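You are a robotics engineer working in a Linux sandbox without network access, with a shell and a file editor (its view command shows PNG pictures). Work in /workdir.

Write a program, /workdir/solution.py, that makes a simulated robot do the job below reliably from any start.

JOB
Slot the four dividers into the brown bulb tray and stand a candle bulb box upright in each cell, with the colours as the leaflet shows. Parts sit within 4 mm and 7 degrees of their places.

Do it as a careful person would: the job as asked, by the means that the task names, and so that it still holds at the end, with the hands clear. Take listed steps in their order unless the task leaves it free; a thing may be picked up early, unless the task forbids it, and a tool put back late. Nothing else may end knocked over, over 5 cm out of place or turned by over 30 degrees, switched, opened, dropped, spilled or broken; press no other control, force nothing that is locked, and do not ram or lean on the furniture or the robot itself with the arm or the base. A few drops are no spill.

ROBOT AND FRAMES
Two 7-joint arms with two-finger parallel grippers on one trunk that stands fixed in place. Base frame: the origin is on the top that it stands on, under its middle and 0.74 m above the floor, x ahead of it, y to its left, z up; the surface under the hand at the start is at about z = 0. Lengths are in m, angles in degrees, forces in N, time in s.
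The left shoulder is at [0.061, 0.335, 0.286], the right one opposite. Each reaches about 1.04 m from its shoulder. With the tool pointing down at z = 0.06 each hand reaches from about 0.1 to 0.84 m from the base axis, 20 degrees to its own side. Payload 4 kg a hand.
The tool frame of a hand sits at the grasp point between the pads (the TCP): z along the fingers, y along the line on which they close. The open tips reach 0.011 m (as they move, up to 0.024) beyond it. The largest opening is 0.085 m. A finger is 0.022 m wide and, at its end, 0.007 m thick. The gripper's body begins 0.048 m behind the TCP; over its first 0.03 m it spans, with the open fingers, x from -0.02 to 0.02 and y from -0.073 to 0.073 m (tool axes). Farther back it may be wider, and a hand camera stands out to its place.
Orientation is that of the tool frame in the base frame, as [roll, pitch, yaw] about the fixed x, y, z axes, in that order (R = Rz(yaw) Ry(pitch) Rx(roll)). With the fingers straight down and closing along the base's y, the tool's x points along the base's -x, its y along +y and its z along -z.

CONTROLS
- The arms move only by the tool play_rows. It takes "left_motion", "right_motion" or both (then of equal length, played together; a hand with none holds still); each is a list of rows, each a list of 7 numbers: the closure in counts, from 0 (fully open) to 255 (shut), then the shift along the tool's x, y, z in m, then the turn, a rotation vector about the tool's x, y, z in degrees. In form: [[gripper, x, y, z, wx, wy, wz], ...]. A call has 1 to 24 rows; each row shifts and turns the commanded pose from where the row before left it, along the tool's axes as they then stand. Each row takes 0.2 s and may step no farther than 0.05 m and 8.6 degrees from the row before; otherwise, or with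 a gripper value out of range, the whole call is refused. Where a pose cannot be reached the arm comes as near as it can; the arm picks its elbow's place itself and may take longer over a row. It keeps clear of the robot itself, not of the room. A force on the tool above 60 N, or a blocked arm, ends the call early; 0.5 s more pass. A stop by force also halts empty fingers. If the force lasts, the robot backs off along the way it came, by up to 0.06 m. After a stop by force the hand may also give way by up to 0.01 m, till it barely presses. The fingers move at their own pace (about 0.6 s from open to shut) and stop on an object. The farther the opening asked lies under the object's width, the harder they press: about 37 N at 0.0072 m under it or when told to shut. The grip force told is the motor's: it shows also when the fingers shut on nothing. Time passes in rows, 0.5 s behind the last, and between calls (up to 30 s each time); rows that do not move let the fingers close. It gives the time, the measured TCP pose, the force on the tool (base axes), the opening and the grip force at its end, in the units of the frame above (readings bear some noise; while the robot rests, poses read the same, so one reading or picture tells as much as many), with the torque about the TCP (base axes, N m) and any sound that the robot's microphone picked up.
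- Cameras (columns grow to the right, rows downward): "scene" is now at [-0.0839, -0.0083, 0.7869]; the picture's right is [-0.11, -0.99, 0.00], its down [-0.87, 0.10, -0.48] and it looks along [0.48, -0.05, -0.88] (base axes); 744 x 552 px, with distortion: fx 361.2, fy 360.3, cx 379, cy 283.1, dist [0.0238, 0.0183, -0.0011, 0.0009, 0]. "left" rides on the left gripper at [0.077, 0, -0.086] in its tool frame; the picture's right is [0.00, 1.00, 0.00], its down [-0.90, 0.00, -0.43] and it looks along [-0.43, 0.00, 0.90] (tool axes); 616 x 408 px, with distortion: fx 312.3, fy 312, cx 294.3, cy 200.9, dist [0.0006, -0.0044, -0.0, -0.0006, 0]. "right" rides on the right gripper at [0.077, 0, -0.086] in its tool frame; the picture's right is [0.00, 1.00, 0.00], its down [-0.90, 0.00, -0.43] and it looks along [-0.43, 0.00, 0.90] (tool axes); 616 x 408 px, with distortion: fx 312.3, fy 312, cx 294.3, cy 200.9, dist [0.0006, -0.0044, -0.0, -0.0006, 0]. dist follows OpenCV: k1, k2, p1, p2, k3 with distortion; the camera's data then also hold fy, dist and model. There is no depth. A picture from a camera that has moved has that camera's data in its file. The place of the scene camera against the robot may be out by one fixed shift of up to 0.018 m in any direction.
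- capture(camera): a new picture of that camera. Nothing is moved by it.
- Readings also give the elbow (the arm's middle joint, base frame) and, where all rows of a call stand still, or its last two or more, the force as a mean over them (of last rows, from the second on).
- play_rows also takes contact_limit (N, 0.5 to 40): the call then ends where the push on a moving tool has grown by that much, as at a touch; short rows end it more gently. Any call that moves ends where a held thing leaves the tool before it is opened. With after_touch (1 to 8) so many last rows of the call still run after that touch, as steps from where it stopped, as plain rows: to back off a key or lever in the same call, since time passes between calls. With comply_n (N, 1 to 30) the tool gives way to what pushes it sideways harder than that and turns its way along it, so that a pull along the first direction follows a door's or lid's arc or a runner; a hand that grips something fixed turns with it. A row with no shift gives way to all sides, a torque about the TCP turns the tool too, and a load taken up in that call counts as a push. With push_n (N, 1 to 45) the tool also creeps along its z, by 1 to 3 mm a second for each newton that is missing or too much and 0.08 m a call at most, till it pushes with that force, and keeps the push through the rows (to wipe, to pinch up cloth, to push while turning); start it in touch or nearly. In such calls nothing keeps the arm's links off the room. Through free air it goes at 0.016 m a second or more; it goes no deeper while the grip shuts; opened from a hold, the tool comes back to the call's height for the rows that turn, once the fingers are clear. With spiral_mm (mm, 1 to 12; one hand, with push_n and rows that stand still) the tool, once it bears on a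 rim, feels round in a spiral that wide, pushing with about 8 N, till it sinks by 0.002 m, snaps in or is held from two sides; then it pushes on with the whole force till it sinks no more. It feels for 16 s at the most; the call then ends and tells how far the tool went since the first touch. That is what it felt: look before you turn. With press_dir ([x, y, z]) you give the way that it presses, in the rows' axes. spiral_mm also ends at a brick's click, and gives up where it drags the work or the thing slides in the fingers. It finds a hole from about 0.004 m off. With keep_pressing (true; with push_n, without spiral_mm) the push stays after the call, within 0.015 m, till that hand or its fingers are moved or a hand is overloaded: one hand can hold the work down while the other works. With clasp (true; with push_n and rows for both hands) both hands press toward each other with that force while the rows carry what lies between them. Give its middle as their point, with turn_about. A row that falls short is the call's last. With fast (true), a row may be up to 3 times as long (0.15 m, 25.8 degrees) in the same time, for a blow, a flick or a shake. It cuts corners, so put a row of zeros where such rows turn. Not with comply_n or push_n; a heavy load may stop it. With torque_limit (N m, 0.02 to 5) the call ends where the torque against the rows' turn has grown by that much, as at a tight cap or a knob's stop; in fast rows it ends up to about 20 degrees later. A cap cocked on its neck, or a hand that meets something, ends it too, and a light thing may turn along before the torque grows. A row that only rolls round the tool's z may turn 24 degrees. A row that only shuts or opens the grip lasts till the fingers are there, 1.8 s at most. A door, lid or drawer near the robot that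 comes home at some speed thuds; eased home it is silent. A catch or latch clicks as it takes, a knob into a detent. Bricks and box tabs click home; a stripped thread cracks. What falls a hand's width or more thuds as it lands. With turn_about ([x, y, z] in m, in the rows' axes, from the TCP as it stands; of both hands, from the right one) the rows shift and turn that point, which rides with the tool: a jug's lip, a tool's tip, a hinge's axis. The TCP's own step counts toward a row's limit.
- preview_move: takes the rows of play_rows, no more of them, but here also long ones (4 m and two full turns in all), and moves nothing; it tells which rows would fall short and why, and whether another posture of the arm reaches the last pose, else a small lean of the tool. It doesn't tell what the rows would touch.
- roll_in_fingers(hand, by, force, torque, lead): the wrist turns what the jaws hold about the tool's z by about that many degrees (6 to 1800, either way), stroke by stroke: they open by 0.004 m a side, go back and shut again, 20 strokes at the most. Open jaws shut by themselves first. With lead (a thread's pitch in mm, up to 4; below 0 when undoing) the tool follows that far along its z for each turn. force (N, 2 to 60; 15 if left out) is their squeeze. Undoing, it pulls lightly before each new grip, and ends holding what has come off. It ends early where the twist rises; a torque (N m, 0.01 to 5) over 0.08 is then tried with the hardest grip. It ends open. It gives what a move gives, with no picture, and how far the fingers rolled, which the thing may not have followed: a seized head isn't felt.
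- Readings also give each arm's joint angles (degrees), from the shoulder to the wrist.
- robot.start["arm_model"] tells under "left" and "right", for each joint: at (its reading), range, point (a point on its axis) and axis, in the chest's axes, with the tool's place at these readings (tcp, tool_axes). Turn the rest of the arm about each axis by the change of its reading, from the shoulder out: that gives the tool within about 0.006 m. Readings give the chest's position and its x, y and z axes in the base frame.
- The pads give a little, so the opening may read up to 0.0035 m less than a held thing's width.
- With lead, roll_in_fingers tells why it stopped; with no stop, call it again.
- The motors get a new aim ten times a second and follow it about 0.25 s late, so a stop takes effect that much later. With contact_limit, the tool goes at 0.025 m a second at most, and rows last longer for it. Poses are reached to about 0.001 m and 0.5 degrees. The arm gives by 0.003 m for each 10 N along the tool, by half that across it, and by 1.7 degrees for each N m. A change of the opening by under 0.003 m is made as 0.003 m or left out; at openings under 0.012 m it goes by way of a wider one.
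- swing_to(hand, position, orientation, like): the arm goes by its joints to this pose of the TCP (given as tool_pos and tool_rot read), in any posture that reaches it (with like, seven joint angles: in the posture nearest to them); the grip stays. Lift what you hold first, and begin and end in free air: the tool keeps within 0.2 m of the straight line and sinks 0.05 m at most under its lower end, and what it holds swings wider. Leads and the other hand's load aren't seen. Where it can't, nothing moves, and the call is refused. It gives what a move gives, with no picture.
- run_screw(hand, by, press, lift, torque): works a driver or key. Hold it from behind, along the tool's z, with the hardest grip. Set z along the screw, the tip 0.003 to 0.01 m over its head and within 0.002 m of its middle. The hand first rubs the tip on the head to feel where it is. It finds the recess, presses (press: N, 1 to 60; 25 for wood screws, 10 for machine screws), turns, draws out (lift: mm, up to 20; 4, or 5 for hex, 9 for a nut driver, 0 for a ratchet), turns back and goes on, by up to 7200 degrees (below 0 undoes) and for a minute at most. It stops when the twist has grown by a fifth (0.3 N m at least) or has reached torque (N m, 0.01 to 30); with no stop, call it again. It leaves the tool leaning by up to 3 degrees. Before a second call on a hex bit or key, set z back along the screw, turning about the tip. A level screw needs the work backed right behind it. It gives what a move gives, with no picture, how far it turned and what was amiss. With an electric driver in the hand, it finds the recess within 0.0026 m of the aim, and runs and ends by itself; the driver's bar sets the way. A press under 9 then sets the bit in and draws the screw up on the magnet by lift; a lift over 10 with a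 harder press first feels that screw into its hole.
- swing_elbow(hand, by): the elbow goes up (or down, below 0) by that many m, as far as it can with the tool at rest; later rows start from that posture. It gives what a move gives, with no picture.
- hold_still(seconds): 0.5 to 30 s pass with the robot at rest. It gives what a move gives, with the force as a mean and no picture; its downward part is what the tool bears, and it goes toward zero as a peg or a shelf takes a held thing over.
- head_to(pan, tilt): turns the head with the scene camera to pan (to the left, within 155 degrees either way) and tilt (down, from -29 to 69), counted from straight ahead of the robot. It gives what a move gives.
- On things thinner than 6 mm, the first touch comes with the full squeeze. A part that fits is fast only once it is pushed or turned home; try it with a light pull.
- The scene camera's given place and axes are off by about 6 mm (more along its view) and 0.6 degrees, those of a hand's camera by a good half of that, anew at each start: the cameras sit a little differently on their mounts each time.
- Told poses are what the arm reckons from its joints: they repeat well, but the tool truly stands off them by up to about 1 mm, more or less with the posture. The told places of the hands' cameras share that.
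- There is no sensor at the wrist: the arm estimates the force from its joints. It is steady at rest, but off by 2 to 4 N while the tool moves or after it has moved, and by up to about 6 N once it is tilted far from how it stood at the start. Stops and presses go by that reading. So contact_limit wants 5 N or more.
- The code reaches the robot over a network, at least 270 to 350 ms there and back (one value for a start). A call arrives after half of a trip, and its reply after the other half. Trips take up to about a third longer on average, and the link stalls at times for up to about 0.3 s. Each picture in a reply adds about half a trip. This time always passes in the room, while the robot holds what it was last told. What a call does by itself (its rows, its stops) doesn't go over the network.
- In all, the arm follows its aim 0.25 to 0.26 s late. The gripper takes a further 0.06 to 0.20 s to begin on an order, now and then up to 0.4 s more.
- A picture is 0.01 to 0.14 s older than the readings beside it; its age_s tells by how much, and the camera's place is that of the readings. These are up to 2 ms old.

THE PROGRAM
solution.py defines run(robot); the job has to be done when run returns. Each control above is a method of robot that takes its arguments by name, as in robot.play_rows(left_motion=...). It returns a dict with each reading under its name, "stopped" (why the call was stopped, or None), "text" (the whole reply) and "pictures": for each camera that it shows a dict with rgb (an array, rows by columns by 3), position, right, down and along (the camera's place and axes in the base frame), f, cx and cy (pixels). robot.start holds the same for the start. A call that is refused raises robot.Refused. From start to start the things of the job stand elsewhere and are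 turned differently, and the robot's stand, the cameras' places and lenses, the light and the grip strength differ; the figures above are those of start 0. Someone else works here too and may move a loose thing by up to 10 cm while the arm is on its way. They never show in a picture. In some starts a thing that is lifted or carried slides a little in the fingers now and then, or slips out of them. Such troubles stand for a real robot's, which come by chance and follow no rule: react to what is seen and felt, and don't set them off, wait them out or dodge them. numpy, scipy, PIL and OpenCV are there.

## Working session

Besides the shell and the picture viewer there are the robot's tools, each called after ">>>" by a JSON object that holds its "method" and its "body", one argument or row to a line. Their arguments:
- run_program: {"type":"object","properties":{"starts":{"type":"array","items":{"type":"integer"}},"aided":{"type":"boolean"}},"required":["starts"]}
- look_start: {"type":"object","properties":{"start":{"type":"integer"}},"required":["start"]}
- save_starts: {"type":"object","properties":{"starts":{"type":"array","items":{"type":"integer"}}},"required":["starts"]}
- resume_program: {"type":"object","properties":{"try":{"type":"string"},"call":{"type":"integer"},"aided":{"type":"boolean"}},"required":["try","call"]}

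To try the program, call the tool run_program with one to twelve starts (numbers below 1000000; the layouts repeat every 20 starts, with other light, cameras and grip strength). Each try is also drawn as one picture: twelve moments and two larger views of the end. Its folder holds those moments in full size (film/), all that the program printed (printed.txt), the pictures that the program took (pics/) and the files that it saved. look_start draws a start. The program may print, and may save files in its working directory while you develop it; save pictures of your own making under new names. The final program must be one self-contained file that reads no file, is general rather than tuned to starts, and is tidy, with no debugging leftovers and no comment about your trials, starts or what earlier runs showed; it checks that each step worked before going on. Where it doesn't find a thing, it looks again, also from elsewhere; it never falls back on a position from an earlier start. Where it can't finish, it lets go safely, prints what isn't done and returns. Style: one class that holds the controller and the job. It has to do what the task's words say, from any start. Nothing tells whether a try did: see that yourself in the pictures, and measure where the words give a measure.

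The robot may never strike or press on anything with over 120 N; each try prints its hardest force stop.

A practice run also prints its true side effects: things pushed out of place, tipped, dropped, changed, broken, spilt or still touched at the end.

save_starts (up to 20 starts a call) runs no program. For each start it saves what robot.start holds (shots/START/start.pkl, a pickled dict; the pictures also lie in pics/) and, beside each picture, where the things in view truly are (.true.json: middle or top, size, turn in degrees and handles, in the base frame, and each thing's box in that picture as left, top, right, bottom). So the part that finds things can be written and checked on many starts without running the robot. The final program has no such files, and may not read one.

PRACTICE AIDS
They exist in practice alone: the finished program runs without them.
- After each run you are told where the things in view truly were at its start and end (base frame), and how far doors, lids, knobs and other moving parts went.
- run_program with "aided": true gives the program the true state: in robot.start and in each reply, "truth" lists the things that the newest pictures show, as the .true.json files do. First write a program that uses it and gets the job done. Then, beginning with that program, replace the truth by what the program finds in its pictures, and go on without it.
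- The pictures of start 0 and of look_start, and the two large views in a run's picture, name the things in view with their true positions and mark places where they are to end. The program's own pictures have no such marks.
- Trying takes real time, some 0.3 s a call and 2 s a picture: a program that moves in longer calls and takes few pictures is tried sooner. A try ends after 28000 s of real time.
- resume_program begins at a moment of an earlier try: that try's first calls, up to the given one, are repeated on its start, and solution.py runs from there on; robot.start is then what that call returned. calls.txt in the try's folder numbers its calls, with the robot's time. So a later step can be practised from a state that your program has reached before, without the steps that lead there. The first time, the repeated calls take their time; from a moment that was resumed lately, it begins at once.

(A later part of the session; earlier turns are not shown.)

```bash
cd /workdir && ls -la . src && cat src/00_head.py src/02_vision.py
```

```text
.:
total 68
drwxr-xr-x  9 agent agent  4096 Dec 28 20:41 .
drwxr-xr-x 22 root  root   4096 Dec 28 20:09 ..
drwxr-xr-x  2 agent agent  4096 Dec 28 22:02 dev
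drwxr-xr-x  2 agent agent  4096 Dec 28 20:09 pics
drwxr-xr-x 29 agent agent  4096 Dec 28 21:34 runs
drwxr-xr-x 22 agent agent  4096 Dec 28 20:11 shots
-rw-r--r--  1 agent agent 29618 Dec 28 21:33 solution.py
drwxr-xr-x  2 agent agent  4096 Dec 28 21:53 src
drwxr-xr-x  3 agent agent  4096 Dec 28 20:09 start0
drwxr-xr-x  2 agent agent  4096 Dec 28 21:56 v

src:
total 68
drwxr-xr-x 2 agent agent  4096 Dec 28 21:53 .
drwxr-xr-x 9 agent agent  4096 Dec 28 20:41 ..
-rw-r--r-- 1 agent agent  3100 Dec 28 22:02 00_head.py
-rw-r--r-- 1 agent agent 12998 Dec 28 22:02 02_vision.py
-rw-r--r-- 1 agent agent  8605 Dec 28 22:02 03_shapes.py
-rw-r--r-- 1 agent agent   794 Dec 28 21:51 10_init.py
-rw-r--r-- 1 agent agent 12277 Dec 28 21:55 20_arm.py
-rw-r--r-- 1 agent agent  4384 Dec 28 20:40 30_move.py
-rw-r--r-- 1 agent agent  4082 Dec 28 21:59 40_see.py
"""Slot four dividers into the bulb tray and stand a candle bulb box in each cell.

Lengths are in metres and angles in radians unless a name or a call says degrees.
A pose is a 4 x 4 matrix in the base frame.
"""
import itertools
from types import SimpleNamespace as Record

import cv2
import numpy as np
from scipy import ndimage, optimize
from scipy.spatial.transform import Rotation

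HANDS = ("left", "right")
UP = np.array([0.0, 0.0, 1.0])

# The parts. The tray's frame lies on the bench under its middle, y along its length.
BOX = np.array([0.038, 0.038, 0.100])
CARD = 0.003
DIVIDER_HEIGHT = 0.058
DIVIDER_LENGTH = {"long": 0.191, "short": 0.082}
TRAY = np.array([0.091, 0.179, 0.071])
TRAY_FLOOR = 0.013
BOARD = np.array([0.1595, 0.2495, 0.009])
PITCH = np.array([0.044, 0.044])
RACK = np.array([0.100, 0.160, 0.026])
RACK_FLOOR = 0.010
RACK_SLOTS = (-0.06, -0.02, 0.02, 0.06)
SHEET = np.array([0.420, 0.297])
PANEL_MIDDLE = np.array([0.0, -0.126, 0.064])
PANEL_PITCH = 0.031
COLOURS = ("blue", "green", "orange")
CELLS = list(itertools.product(range(2), range(4)))

# The robot.
FULL_OPENING = 0.085
WRIST_TO_TCP = 0.3095
UPPER_ARM, FOREARM = 0.4208, 0.3143


class Trouble(Exception):
    """A step did not work out; the caller looks again and retries."""


def pose(position=(0, 0, 0), turn=(0, 0, 0)):
    """A pose from a position and a rotation vector or matrix."""
    result = np.eye(4)
    result[:3, 3] = position
    result[:3, :3] = turn if np.ndim(turn) == 2 else Rotation.from_rotvec(turn).as_matrix()
    return result


def upright(x, y, z, yaw):
    return pose((x, y, z), (0, 0, yaw))


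def inverse(frame):
    return pose(-frame[:3, :3].T @ frame[:3, 3], frame[:3, :3].T)


def apply(frame, points):
    return np.asarray(points) @ frame[:3, :3].T + frame[:3, 3]


def shifted(frame, shift):
    return pose(frame[:3, 3] + shift, frame[:3, :3])


def heading(frame):
    return np.arctan2(frame[1, 0], frame[0, 0])


def turn_of(frame):
    return Rotation.from_matrix(frame[:3, :3]).as_rotvec()


def tool_down(position, facing, lean=0.0):
    """Fingers down, the camera looking towards `facing`, the tips leaning that way by `lean`."""
    return pose(position, (0, 0, facing)) @ pose(turn=(0, np.pi - lean, 0))


def tip_reach(opening):
    """How far the finger tips stand beyond the TCP."""
    return 0.0255 - 0.0135 * (opening / FULL_OPENING) ** 2.7


def spin(axis, angles):
    """Rotation matrices about one unit axis, one for each angle."""
    k = np.cross(np.eye(3), axis)
    angles = np.asarray(angles)[..., None, None]
    return np.eye(3) + np.sin(angles) * k + (1 - np.cos(angles)) * (k @ k)


def unit(vectors):
    return vectors / np.linalg.norm(vectors, axis=-1, keepdims=True)


def wrapped(angle, period=2 * np.pi):
    return (angle + period / 2) % period - period / 2


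def roll_pitch_roll(turns):
    """The angles about z, y and z again that make up each rotation matrix."""
    return np.c_[np.arctan2(turns[:, 1, 2], turns[:, 0, 2]), np.arccos(np.clip(turns[:, 2, 2], -1, 1)),
                 np.arctan2(turns[:, 2, 1], -turns[:, 2, 0])]


# ---------------------------------------------------------------------- pictures

def undistorted(picture):
    """The picture as a pinhole camera would take it, and that camera's matrix."""
    lens = np.array([[picture["f"], 0, picture["cx"]],
                     [0, picture.get("fy", picture["f"]), picture["cy"]], [0, 0, 1.0]])
    distortion = np.array(picture.get("dist", np.zeros(5)), float)
    return cv2.undistort(np.ascontiguousarray(picture["rgb"]), lens, distortion).astype(np.float32), lens


def bench_grey(image):
    """The colour cast and the brightness of the grey that fills most of a picture."""
    pixels = cv2.resize(image, None, fx=0.125, fy=0.125, interpolation=cv2.INTER_AREA).reshape(-1, 3) + 1
    pixels = pixels[pixels.mean(1) >= np.percentile(pixels.mean(1), 45)]
    tint = np.log(pixels / pixels.mean(1, keepdims=True))
    cast = np.zeros(3)
    for width in (0.12, 0.08, 0.05, 0.04, 0.04):
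        weight = np.exp(-np.sum((tint - cast) ** 2, 1) / (2 * width ** 2)) + 1e-9
        cast = weight @ tint / weight.sum()
    return np.exp(cast), weight @ pixels.mean(1) / weight.sum()


def colour_maps(image):
    """How much each pixel of a balanced picture looks like each material, from 0 to 1."""
    logs = np.log(cv2.GaussianBlur(image, (0, 0), 0.8) + 0.04)
    red, yellow = logs[..., 0] - logs[..., 1], logs[..., 1] - logs[..., 2]

    def above(value, softness=0.08):
        return np.clip(0.5 + value / softness, 0, 1)

    lit = above(logs.max(2) + 1.7, 0.3)
    maps = {"blue": above(-0.16 - yellow, 0.12) * above(0.05 - red),
            "green": above(-0.13 - red, 0.14) * above(yellow - 0.04),
            "orange": (above(red - np.minimum(0.19 + 0.36 * yellow, 0.46)) * above(yellow - 0.25)
                       * above(0.8 - red))}
    maps["brown"] = above(yellow - 0.15) * above(red - 0.05) * above(0.6 - red) * (1 - maps["orange"])
    maps["paper"] = above(logs[..., 1] - 0.05, 0.3) * above(red + yellow - 0.05) * above(0.2 - yellow)
    return {name: share * lit for name, share in maps.items()}


def project(view, points):
    """The pixels of points; those behind the camera land far outside the picture."""
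    seen = apply(inverse(view.pose), points) @ view.lens.T
    return np.where(seen[..., 2:] > 0.01, seen[..., :2] / np.maximum(seen[..., 2:], 0.01), -1e4)


def on_level(view, pixels, height):
    """Where the rays through pixels meet a level plane."""
    pixels = np.asarray(pixels, float)
    rays = np.concatenate([pixels, np.ones_like(pixels[..., :1])], -1) @ np.linalg.inv(view.lens).T
    rays = rays @ view.pose[:3, :3].T
    return view.pose[:3, 3] + rays * (height - view.pose[2, 3]) / np.minimum(rays[..., 2:], -1e-3)


def sample(image, pixels, outside=0.0):
    """The picture's values at an array of pixels."""
    flat = pixels.reshape(-1, pixels.shape[-2], 2).astype(np.float32)
    values = cv2.remap(image, flat, None, cv2.INTER_LINEAR, borderValue=(outside,) * 4)
    return values.reshape(pixels.shape[:-1] + image.shape[2:])


def in_sight(view, points, blocks=()):
    """Which points lie inside the picture with neither the robot nor a block before them."""
    pixels = project(view, points)
    depths = apply(inverse(view.pose), points)[..., 2]
    seen = sample(view.nearness, pixels.reshape(1, -1, 2), 1e3).reshape(depths.shape) * np.abs(depths) < 1
    for frame, size in blocks:
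        eye, local = apply(inverse(frame), view.pose[:3, 3]), apply(inverse(frame), points)
        half, ray = np.asarray(size) / 2 - 0.0003, local - eye + 1e-12
        enter = ((-half * np.sign(ray) - eye) / ray).max(-1)
        leave = ((half * np.sign(ray) - eye) / ray).min(-1)
        seen &= (enter > leave) | (enter > 1) | (leave < 0)
    return seen


# ---------------------------------------------------------------------- shapes

CORNERS = np.array(list(itertools.product((-0.5, 0.5), repeat=3)))
LATTICE = np.array(list(itertools.product(np.linspace(-0.5, 0.5, 8), repeat=3)))


def standing(size, foot=0.0, x=0.0, y=0.0):
    """A block (pose, size) with its underside at the given height."""
    return pose((x, y, foot + size[2] / 2)), np.asarray(size, float)


def placed(frame, blocks):
    return [(frame @ block, size) for block, size in blocks]


def line(start, end, width=0.0, piece=0.0153):
    """A straight edge, or a cut edge of card of some width, as rows of (start, end, width)."""
    count = max(round(np.linalg.norm(np.subtract(end, start)) / piece), 1)
    stops = np.linspace(start, end, count + 1)
    return np.c_[stops[:-1], stops[1:], np.full(count, width)]


def block_edges(block, top=0.015, rest=0.015):
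    """A block's edges, cut into pieces of one length round its top and of another elsewhere."""
    corners = apply(block[0], CORNERS * block[1])
    pairs = [(i, i + bit) for i in range(8) for bit in (1, 2, 4) if not i & bit]
    return np.vstack([line(corners[i], corners[j], piece=top if i & 1 else rest) for i, j in pairs])


def silhouette(view, blocks, corner=(0, 0), shape=None):
    """The mask of blocks in the picture, or in a window of it."""
    mask = np.zeros(shape or view.image.shape[:2], np.uint8)
    for frame, size in blocks:
        pixels = project(view, apply(frame, CORNERS * size))
        if pixels.min() < -5e3:
            pixels = project(view, apply(frame, LATTICE * size))
            pixels = pixels[np.abs(pixels).max(1) < 5e3]
        if len(pixels) > 2:
            cv2.fillConvexPoly(mask, cv2.convexHull(np.int32((pixels - corner) * 8)), 1, shift=3)
    return mask


def match_silhouette(view, evidence, blocks, frames, reach):
    """Slides a shape over the bench from each of the frames; gives the best (score, frame)."""
    best = (-1.0, frames[0])
    for frame in frames:
        shape = placed(frame, blocks)
        pixels = np.vstack([project(view, apply(block, CORNERS * size)) for block, size in shape])
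        scale = view.lens[0, 0] / np.linalg.norm(frame[:3, 3] - view.pose[:3, 3])
        rim, slide = int(0.006 * scale) + 2, int(reach * scale) + 1
        corner = np.floor(pixels.min(0)) - rim
        width, height = np.int32(pixels.max(0) - corner) + rim + 2
        if max(width, height) > 900:
            continue
        inside = silhouette(view, shape, corner, (height, width))
        around = cv2.dilate(inside, np.ones((2 * rim + 1,) * 2, np.uint8)) - inside
        template = np.float32(inside / max(inside.sum(), 1) - 0.7 * around / max(around.sum(), 1))
        window = cv2.warpAffine(evidence, np.c_[np.eye(2), slide - corner],
                                (int(width) + 2 * slide, int(height) + 2 * slide))
        _, score, _, at = cv2.minMaxLoc(cv2.matchTemplate(window, template, cv2.TM_CCORR))
        if score > best[0]:
            middle = (frame @ blocks[0][0])[:3, 3]
            moved = on_level(view, project(view, middle) + np.subtract(at, slide), middle[2])
            best = (score, shifted(frame, moved - middle))
    return best


# ---------------------------------------------------------------------- fitting edges

def edge_candidates(view, frame, lines, reach):
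    """Looks across each line for edges, or for the flutes of a cut edge of card.

    Gives the lines' normals in the picture, and the offsets along them and the strengths
    of the likeliest candidates.
    """
    start, end = project(view, apply(frame, lines[:, :3])), project(view, apply(frame, lines[:, 3:6]))
    normals = unit((end - start)[:, ::-1] * [1, -1])
    offsets = np.arange(-reach - 6, reach + 6.1, 0.5)
    along = np.linspace(start, end, 16, endpoint=False).swapaxes(0, 1) + (end - start)[:, None] / 32
    patch = sample(view.image, along[:, :, None] + offsets[:, None] * normals[:, None, None])
    level = ndimage.gaussian_filter1d(patch.mean((1, 3)), 6, axis=1) + 0.25
    slope = ndimage.gaussian_filter1d(patch.mean(1), 1.3, axis=1, order=1) * 2
    tone = slope.mean(2, keepdims=True)
    response = np.linalg.norm(tone + 2.5 * (slope - tone), axis=2) / level / 0.08
    cut = lines[:, 6] > 0
    if cut.any():
        middles = (lines[cut, :3] + lines[cut, 3:6]) / 2
        aside = unit(np.cross(UP, lines[cut, 3:6] - lines[cut, :3])) * lines[cut, 6:]
        span = project(view, apply(frame, middles + aside)) - project(view, apply(frame, middles))
        width = np.maximum(np.abs(np.sum(span * normals[cut], 1)), 2)[:, None, None]
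        window = np.exp(-(np.subtract.outer(offsets, offsets) / (0.45 * width)) ** 2)
        ripple = ndimage.gaussian_filter1d(patch[cut].mean(3), 0.8, axis=1, order=1).std(1) / level[cut]
        ripple = (window @ ripple[..., None])[..., 0] / window.sum(2)
        response[cut] = np.maximum(ripple - np.percentile(ripple, 15, axis=1)[:, None], 0) / 0.01
    before, here, after = response[:, 11:-13], response[:, 12:-12], response[:, 13:-11]
    peaks = np.where((here > before) & (here >= after), here, 0)
    places = offsets[12:-12] + 0.25 * (after - before) / np.maximum(2 * here - before - after, 1e-9)
    best = np.argsort(-peaks, axis=1)[:, :int(reach / 4) + 2]
    peaks = np.take_along_axis(peaks, best, 1)
    places = np.where(peaks > 0, np.take_along_axis(places, best, 1), 0)
    return normals, places, peaks ** 2 / (peaks ** 2 + 0.5 * peaks + 0.5)


def fit(views, shape, frame, freedom, hidden_by=()):
    """Moves a shape until its lines lie on the edges in the views.

    `freedom` holds the likely errors along and about the frame's axes. Gives the pose, the
    share of the visible lines that found an edge, their number, and what each was matched to.
    """
    freedom = np.asarray(freedom, float)
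    moves = np.diag(freedom)[freedom > 0]
    middles = (shape.lines[:, :3] + shape.lines[:, 3:6]) / 2
    random = np.random.default_rng(0)
    change = np.zeros(len(moves))

    def moved(amounts):
        return frame @ pose(*np.split(amounts @ moves, 2))

    for stage in range(3):
        now, parts = moved(change), []
        for view in views:
            ends = apply(now, shape.lines[:, :6].reshape(-1, 2, 3))
            seen = in_sight(view, 0.9 * ends + 0.1 * ends[:, ::-1], [*placed(now, shape.blocks), *hidden_by])
            seen = seen.all(1) & (np.linalg.norm(np.diff(project(view, ends), axis=1)[:, 0], axis=1) > 2.5)
            pixels = project(view, apply(now, middles[seen]))
            slopes = np.stack([project(view, apply(moved(change + 0.01 * step), middles[seen])) - pixels
                               for step in np.eye(len(moves))], 1) / 0.01
            if seen.any():
                parts.append(Record(view=view, index=np.flatnonzero(seen), pixels=pixels, slopes=slopes))
        if sum(len(part.index) for part in parts) < 3:
            return Record(pose=frame, support=0.0, count=0, parts=[])
        spread = np.percentile(np.concatenate([np.linalg.norm(p.slopes, axis=1).max(1) for p in parts]), 80)
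        reach = int(np.clip(2.5 * spread * (1, 0.3, 0)[stage], 3, 32))
        for part in parts:
            part.normals, part.places, part.strengths = edge_candidates(
                part.view, now, shape.lines[part.index], reach)
        slopes = np.vstack([np.einsum("npk,nk->np", part.slopes, part.normals) for part in parts])
        places, strengths = (np.vstack([getattr(part, name) for part in parts])
                             for name in ("places", "strengths"))

        depths = np.concatenate([np.linalg.norm(apply(now, middles[part.index]) - part.view.pose[:3, 3], axis=1)
                                 for part in parts])
        play = 0.0004 * views[0].lens[0, 0] / depths[:, None]

        def votes(steps, tolerance):
            misses = places - (steps @ slopes.T)[..., None]
            return strengths * np.exp(-0.5 * misses ** 2 / (tolerance ** 2 + play ** 2))

        steps = np.zeros((1, len(moves)))
        for scatter in ((1.2, 0.5, 0.2, 0.08), (0.3, 0.1), ())[stage]:
            noise = random.normal(size=(150 * len(moves), len(moves))) * scatter
            steps = np.vstack([steps, steps[random.integers(len(steps), size=len(noise))] + noise])
            score = votes(steps, max(0.3 * scatter * spread, 0.6)).max(2).sum(1)
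            steps = steps[np.argsort(0.3 * np.sum((change + steps) ** 2, 1) - score)[:12]]
        step = steps[0]
        for tolerance in (1.1, 0.8, 0.6, 0.6, 0.6):
            weights = votes(step, tolerance)
            targets, weights = np.sum(weights * places, 1) / (weights.sum(1) + 1e-9), weights.max(1)
            normal = slopes.T * weights @ slopes + 0.3 * np.eye(len(moves))
            step = np.linalg.solve(normal, slopes.T @ (weights * targets) - 0.3 * change)
        change = change + step
    cuts = np.cumsum([len(part.index) for part in parts])[:-1]
    for part, target, weight in zip(parts, np.split(targets, cuts), np.split(weights, cuts)):
        part.points, part.weights = middles[part.index], weight
        part.pixels = part.pixels + target[:, None] * part.normals
    return Record(pose=moved(change), support=weights.mean(), count=len(weights), parts=parts)
```

```bash
cd /workdir && cat src/03_shapes.py src/10_init.py src/40_see.py
```

```text
def tray_shape():
    """The flutes on the rim, which show a little off the middle of each wall."""
    x, y = (TRAY[:2] - CARD) / 2 - [0, 0.00045]
    rim = [line((side * x, -y, TRAY[2]), (side * x, y, TRAY[2]), CARD) for side in (-1, 1)]
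    rim += [line((side * 0.006, end * y, TRAY[2]), (side * (x - CARD), end * y, TRAY[2]), CARD)
            for side in (-1, 1) for end in (-1, 1)]
    return Record(lines=np.vstack(rim) - [0.0006, 0.0005, 0, 0.0006, 0.0005, 0, 0],
                  blocks=[standing(TRAY), standing(BOARD)])


def board_shape():
    lines = block_edges(standing(BOARD))
    return Record(lines=lines[np.minimum(lines[:, 2], lines[:, 5]) > BOARD[2] / 2], blocks=tray_shape().blocks)


def leaflet_shape():
    """The outlines of the sheet and of its picture of the tray from above."""
    lines = []
    for middle, size, piece in (((0, 0, SHEET[1] / 2), SHEET, 0.03), (PANEL_MIDDLE, (0.128, 0.066), 0.015)):
        corners = apply(SHEET_POSE, middle + CORNERS[[0, 1, 3, 2, 0]] * (0, *size))
        lines += [line(start, end, piece=piece) for start, end in zip(corners, corners[1:])]
    return Record(lines=np.vstack(lines), blocks=[(SHEET_POSE @ pose((0.003, 0, SHEET[1] / 2)), (0.004, *SHEET))])


def divider_shape(kind):
    """The flutes along the top and the outline of both faces; x runs along the divider."""
    size = np.array([DIVIDER_LENGTH[kind], CARD, DIVIDER_HEIGHT])
    x, y, z = size / 2
    if kind == "long":
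        blocks = [(np.eye(4), size - [0.02, 0, 0]), standing((*size[:2], 0.023), z - 0.023)]
        half = [(x, z, x, z - 0.023), (x - 0.01, z - 0.023, x - 0.01, 0.006 - z)]
        half += [(slot, z - 0.006, slot, 0) for slot in (0.0018, PITCH[1] - 0.0018, PITCH[1] + 0.0018)]
    else:
        blocks = [(np.eye(4), size)]
        half = [(x, z, x, 0.006 - z), (0.0018, 0, 0.0018, 0.006 - z)]
    level = [(0.005, z, x, z), (0.005, -z, blocks[0][1][0] / 2 - 0.004, -z)]
    outline = [line((end * x0, side * y, z0), (end * x1, side * y, z1), piece=piece)
               for strokes, piece in ((half, 0.01), (level, 0.02)) for x0, z0, x1, z1 in strokes
               for end in (-1, 1) for side in (-1, 1)]
    top = line((-x, 0, z), (x, 0, z), CARD)
    return Record(lines=np.vstack([top, *outline]), blocks=blocks, size=size, top=Record(lines=top, blocks=[]))


def solid_shape(block, top, rest):
    return Record(lines=block_edges(block, top, rest), blocks=[block])


SHEET_POSE = pose((0, 0, 0.005), (0, np.radians(30), 0))
PANEL = apply(SHEET_POSE, [PANEL_MIDDLE + PANEL_PITCH * np.array([0, column - 1.5, 0.5 - row])
                           for row, column in CELLS])
TRAY_SHAPE, BOARD_SHAPE, LEAFLET_SHAPE = tray_shape(), board_shape(), leaflet_shape()
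MOUNTED_TRAY_SHAPE = Record(lines=np.vstack([TRAY_SHAPE.lines, BOARD_SHAPE.lines]), blocks=TRAY_SHAPE.blocks)
RACK_SHAPE, BOX_SHAPE = solid_shape(standing(RACK), 0.013, 0.025), solid_shape((np.eye(4), BOX), 0.0095, 0.02)
DIVIDER_SHAPES = {kind: divider_shape(kind) for kind in DIVIDER_LENGTH}
CAMERA_MOUNT = pose((0.077, 0, -0.086), Rotation.from_euler("xyz", (-25.5, 0, 90), degrees=True).as_matrix())


# ---------------------------------------------------------------------- finding things in one view

def likely_places(view, evidence, heights, blur, least):
    """Places on the bench above which the evidence is strong at all the heights, best first."""
    step = 0.005
    grid = np.stack(np.meshgrid(np.arange(-0.3, 0.8, step), np.arange(-0.85, 0.7, step), [0.0]), -1)[:, :, 0]
    score = np.mean([sample(evidence, project(view, grid + height * UP)) for height in heights], 0)
    score = ndimage.gaussian_filter(score, blur / step)
    peaks = (score == ndimage.maximum_filter(score, int(2 * blur / step) + 3)) & (score > least)
    return grid[peaks][np.argsort(-score[peaks])][:16]


def find_leaflet(view):
    """The pose of the leaflet that shows eight coloured cells on white paper, or None."""
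    ring = [(0, y, z) for y in np.linspace(-0.05, 0.05, 4) for z in (-0.042, 0.042)]
    ring += [(0, y, z) for y in (-0.072, 0.073) for z in (-0.02, 0.02)]
    places = np.array(list(itertools.product(np.arange(0.25, 0.8, 0.007), np.arange(-0.5, 0.5, 0.007), [0])))
    coloured = cv2.blur(sum(view.colours[colour] for colour in COLOURS), (3, 3))
    best = (0.3, None)
    for yaw in np.radians(np.arange(-40, 41, 8)):
        turned = upright(0, 0, 0, yaw)
        cells = sample(coloured, project(view, places[:, None] + apply(turned, PANEL)))
        paper = sample(view.colours["paper"],
                       project(view, places[:, None] + apply(turned @ SHEET_POSE, PANEL_MIDDLE + ring)))
        score = cells.mean(1) ** 2 * paper.mean(1)
        if score.max() > best[0]:
            best = (score.max(), shifted(turned, places[score.argmax()]))
    if best[1] is None:
        return None
    found = fit([view], LEAFLET_SHAPE, best[1] @ pose((0.037, -0.126, 0)) @ pose((-0.037, 0.126, 0)),
                (0.012, 0.008, 0, 0, 0, 0.07))
    return found.pose if found.support > 0.45 else None


def find_brown(view, shape, hidden=()):
    """The poses at which a brown thing's shape fits the picture, with their scores, best first."""
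    evidence = view.colours["brown"] * (1 - silhouette(view, hidden))
    found = [match_silhouette(view, evidence, shape.blocks,
                              [upright(*place, yaw) for yaw in np.radians(np.arange(-90, 90, 7.5))], 0.05)
             for place in likely_places(view, evidence, [0.02], 0.03, 0.2)[:6]]
    return sorted(found, key=lambda entry: -entry[0])


def colour_cover(view, colour, frame, hidden_by):
    """The share of a box that is in plain sight, and the share of that which has its colour."""
    points = apply(frame, LATTICE * (BOX - 0.004))
    points[::3, 2] = points[:, 2].max()
    pixels = project(view, points)[None]
    own = sample(view.colours[colour], pixels)[0]
    others = sum(sample(view.colours[other], pixels)[0] for other in COLOURS if other != colour)
    seen = in_sight(view, points, hidden_by) * np.clip(1 - others, 0, 1)
    return seen.mean(), own @ seen / (seen.sum() + 1e-6)


def fit_box(view, colour, place, hidden_by, lying=False):
    """The box of a colour that fits the picture best near a place on the bench."""
    if lying:
        frames = [upright(*place[:2], BOX[0] / 2, yaw) @ pose(turn=(np.pi / 2, 0, 0))
                  for yaw in np.radians(np.arange(0, 180, 11.25))]
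    else:
        frames = [upright(*place[:2], BOX[2] / 2, yaw) for yaw in np.radians(np.arange(0, 90, 11.25))]
    others = sum(view.colours[other] for other in COLOURS if other != colour)
    covered = view.nearness * apply(inverse(view.pose), frames[0][:3, 3])[2] > 1
    evidence = np.maximum(view.colours[colour], 0.4 * np.maximum(others, covered))
    outlines = [BOX_SHAPE.blocks] + [[standing((*BOX[:2], 0.001), BOX[2] / 2)]] * (not lying)
    starts = [match_silhouette(view, evidence - 0.4, blocks, frames, 0.025)[1] for blocks in outlines]
    freedom = (0.003, 0, 0.003, 0, 0.1, 0) if lying else (0.003, 0.003, 0, 0, 0, 0.2)
    found = max((fit([view], BOX_SHAPE, start, freedom, hidden_by) for start in starts),
                key=lambda found: found.support * colour_cover(view, colour, found.pose, hidden_by)[1])
    seen, filled = colour_cover(view, colour, found.pose, hidden_by)
    distance = np.linalg.norm(found.pose[:3, 3] - view.pose[:3, 3])
    return Record(kind=colour, pose=found.pose, size=BOX, support=found.support, seen=seen, filled=filled,
                  doubt=distance / (found.support * seen * filled + 1e-6) ** 2)


def find_boxes(view, hidden_by, explained, lying=False):
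    """The bulb boxes that stand (or lie) on the bench, other than those that are explained."""
    boxes = []
    for colour in COLOURS:
        fresh = view.colours[colour] * (1 - silhouette(view, explained))
        places = likely_places(view, fresh, BOX[0 if lying else 2] * np.array([0.1, 0.4, 0.7, 0.9, 1, 1]), 0.009, 0.4)
        candidates = [fit_box(view, colour, place, hidden_by, lying) for place in places
                      if in_sight(view, place + [[0, 0, 0.03], [0, 0, 0.09]], hidden_by).any()]
        for box in sorted(candidates, key=lambda box: box.doubt):
            mask = silhouette(view, [(box.pose, BOX)]) > 0
            apart = all(np.linalg.norm(box.pose[:3, 3] - other.pose[:3, 3]) > 0.036 for other in boxes)
            if (apart and box.seen > 0.55 and box.filled > 0.55 and box.support > 0.5
                    and fresh[mask].mean() > 0.25):
                boxes.append(box)
                fresh[mask] = 0
    return boxes


class BulbTrayJob:
    """The controller of both arms and the job that they do."""

    def __init__(self, robot):
        self.robot = robot
        self.readings = robot.start
        self.arms = {hand: self.read_arm_model(hand) for hand in HANDS}
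        self.aim = {hand: self.tool(hand) for hand in HANDS}
        self.opening = {hand: FULL_OPENING for hand in HANDS}
        self.closure = {hand: 0 for hand in HANDS}
        self.load = {hand: None for hand in HANDS}
        self.mounts = {"scene": np.eye(4), "left": CAMERA_MOUNT, "right": CAMERA_MOUNT}
        self.casts = {camera: [] for camera in self.mounts}
        self.wall = self.arms["right"].shoulder[1] - 0.15
        self.tray = self.rack = self.leaflet = None
        self.boxes, self.dividers, self.seated = [], [], {}

    # ------------------------------------------------------------------ looking

    def look(self, camera):
        """Takes a picture; gives it balanced, with its camera's pose and colour maps."""
        picture = self.robot.capture(camera=camera)["pictures"][camera]
        image, lens = undistorted(picture)
        cast, brightness = bench_grey(image)
        self.casts[camera].append(cast)
        image /= np.float32(np.median(self.casts[camera], 0) * brightness)
        if camera == "scene":
            axes = np.array([picture["right"], picture["down"], picture["along"]]).T
            carrier = pose(picture["position"], Rotation.from_matrix(axes).as_matrix())
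        else:
            carrier = self.tool(camera)
        view = Record(camera=camera, image=image, lens=lens, carrier=carrier,
                      pose=carrier @ self.mounts[camera], colours=colour_maps(image))
        view.nearness = self.robot_nearness(view)
        view.nearness[undistorted(dict(picture, rgb=picture["rgb"] | 255))[0][..., 0] < 250] = 1e3
        return view

    def robot_nearness(self, view):
        """For each pixel that an arm covers, one over its depth; zero elsewhere."""
        nearness = np.zeros(view.image.shape[:2], np.float32)
        spheres = []
        for hand in HANDS:
            centres, radii, in_hand = self.body_spheres(hand, self.joints(hand)[None], self.opening[hand])
            column = self.arms[hand].shoulder * np.linspace([1, 1, 0.1], [1, 1, 1], 7)
            spheres += list(zip(centres[0], radii))[in_hand if hand == view.camera else 0:]
            spheres += [(centre, 0.05) for centre in column]
        spheres = [(apply(inverse(view.pose), centre)[2], centre, radius) for centre, radius in spheres]
        for depth, centre, radius in sorted(spheres, key=lambda sphere: -sphere[0]):
            if depth > 1.5 * radius:
                cv2.circle(nearness, np.int32(project(view, centre)), int(view.lens[0, 0] * radius / depth),
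                           1 / depth, -1)
        if view.camera in HANDS:
            fingers = self.finger_blocks(view.camera, -1) + self.finger_blocks(view.camera, 1)
            nearness[silhouette(view, placed(view.carrier, fingers)) > 0] = 1 / 0.125
        return nearness

    def finger_blocks(self, hand, side):
        """Blocks in the tool frame that cover a finger as its camera sees it."""
        pad, tip = self.opening[hand] / 2, tip_reach(self.opening[hand])
        return [(pose((0, side * (pad + 0.005), tip - 0.022)), (0.024, 0.01, 0.042)),
                (pose((0, side * (pad + 0.012), tip - 0.046)), (0.022, 0.02, 0.03)),
                (pose((0, side * (pad + 0.028), tip - 0.058)), (0.03, 0.045, 0.014))]

    def calibrate(self, camera, sightings, slack):
        """Corrects a camera's mount so that all its sightings agree.

        A sighting is a thing's pose and a fit of that thing; together the things may shift
        by about `slack`. Gives that shift.
        """
        spread = np.array([0.006] * 3 + [0.01] * 3 + [slack, slack, 5 * slack])
        centre = sightings[0][0]

        def corrected(amounts):
            change = amounts * spread
            return (self.mounts[camera] @ pose(change[:3], change[3:6]),
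                    centre @ upright(change[6], change[7], 0, change[8]) @ inverse(centre))

        def misfit(amounts):
            mount, shift = corrected(amounts)
            errors = [0.3 * amounts]
            for frame, found in sightings:
                for part in found.parts:
                    view = Record(pose=part.view.carrier @ mount, lens=part.view.lens)
                    offsets = project(view, apply(shift @ frame, part.points)) - part.pixels
                    errors.append(np.sum(offsets * part.normals, 1) * np.sqrt(part.weights))
            return np.concatenate(errors)

        amounts = np.zeros(9)
        for scale in (4.0, 0.7):
            amounts = optimize.least_squares(misfit, amounts, loss="cauchy", f_scale=scale).x
        self.mounts[camera], shift = corrected(amounts)
        return shift
```

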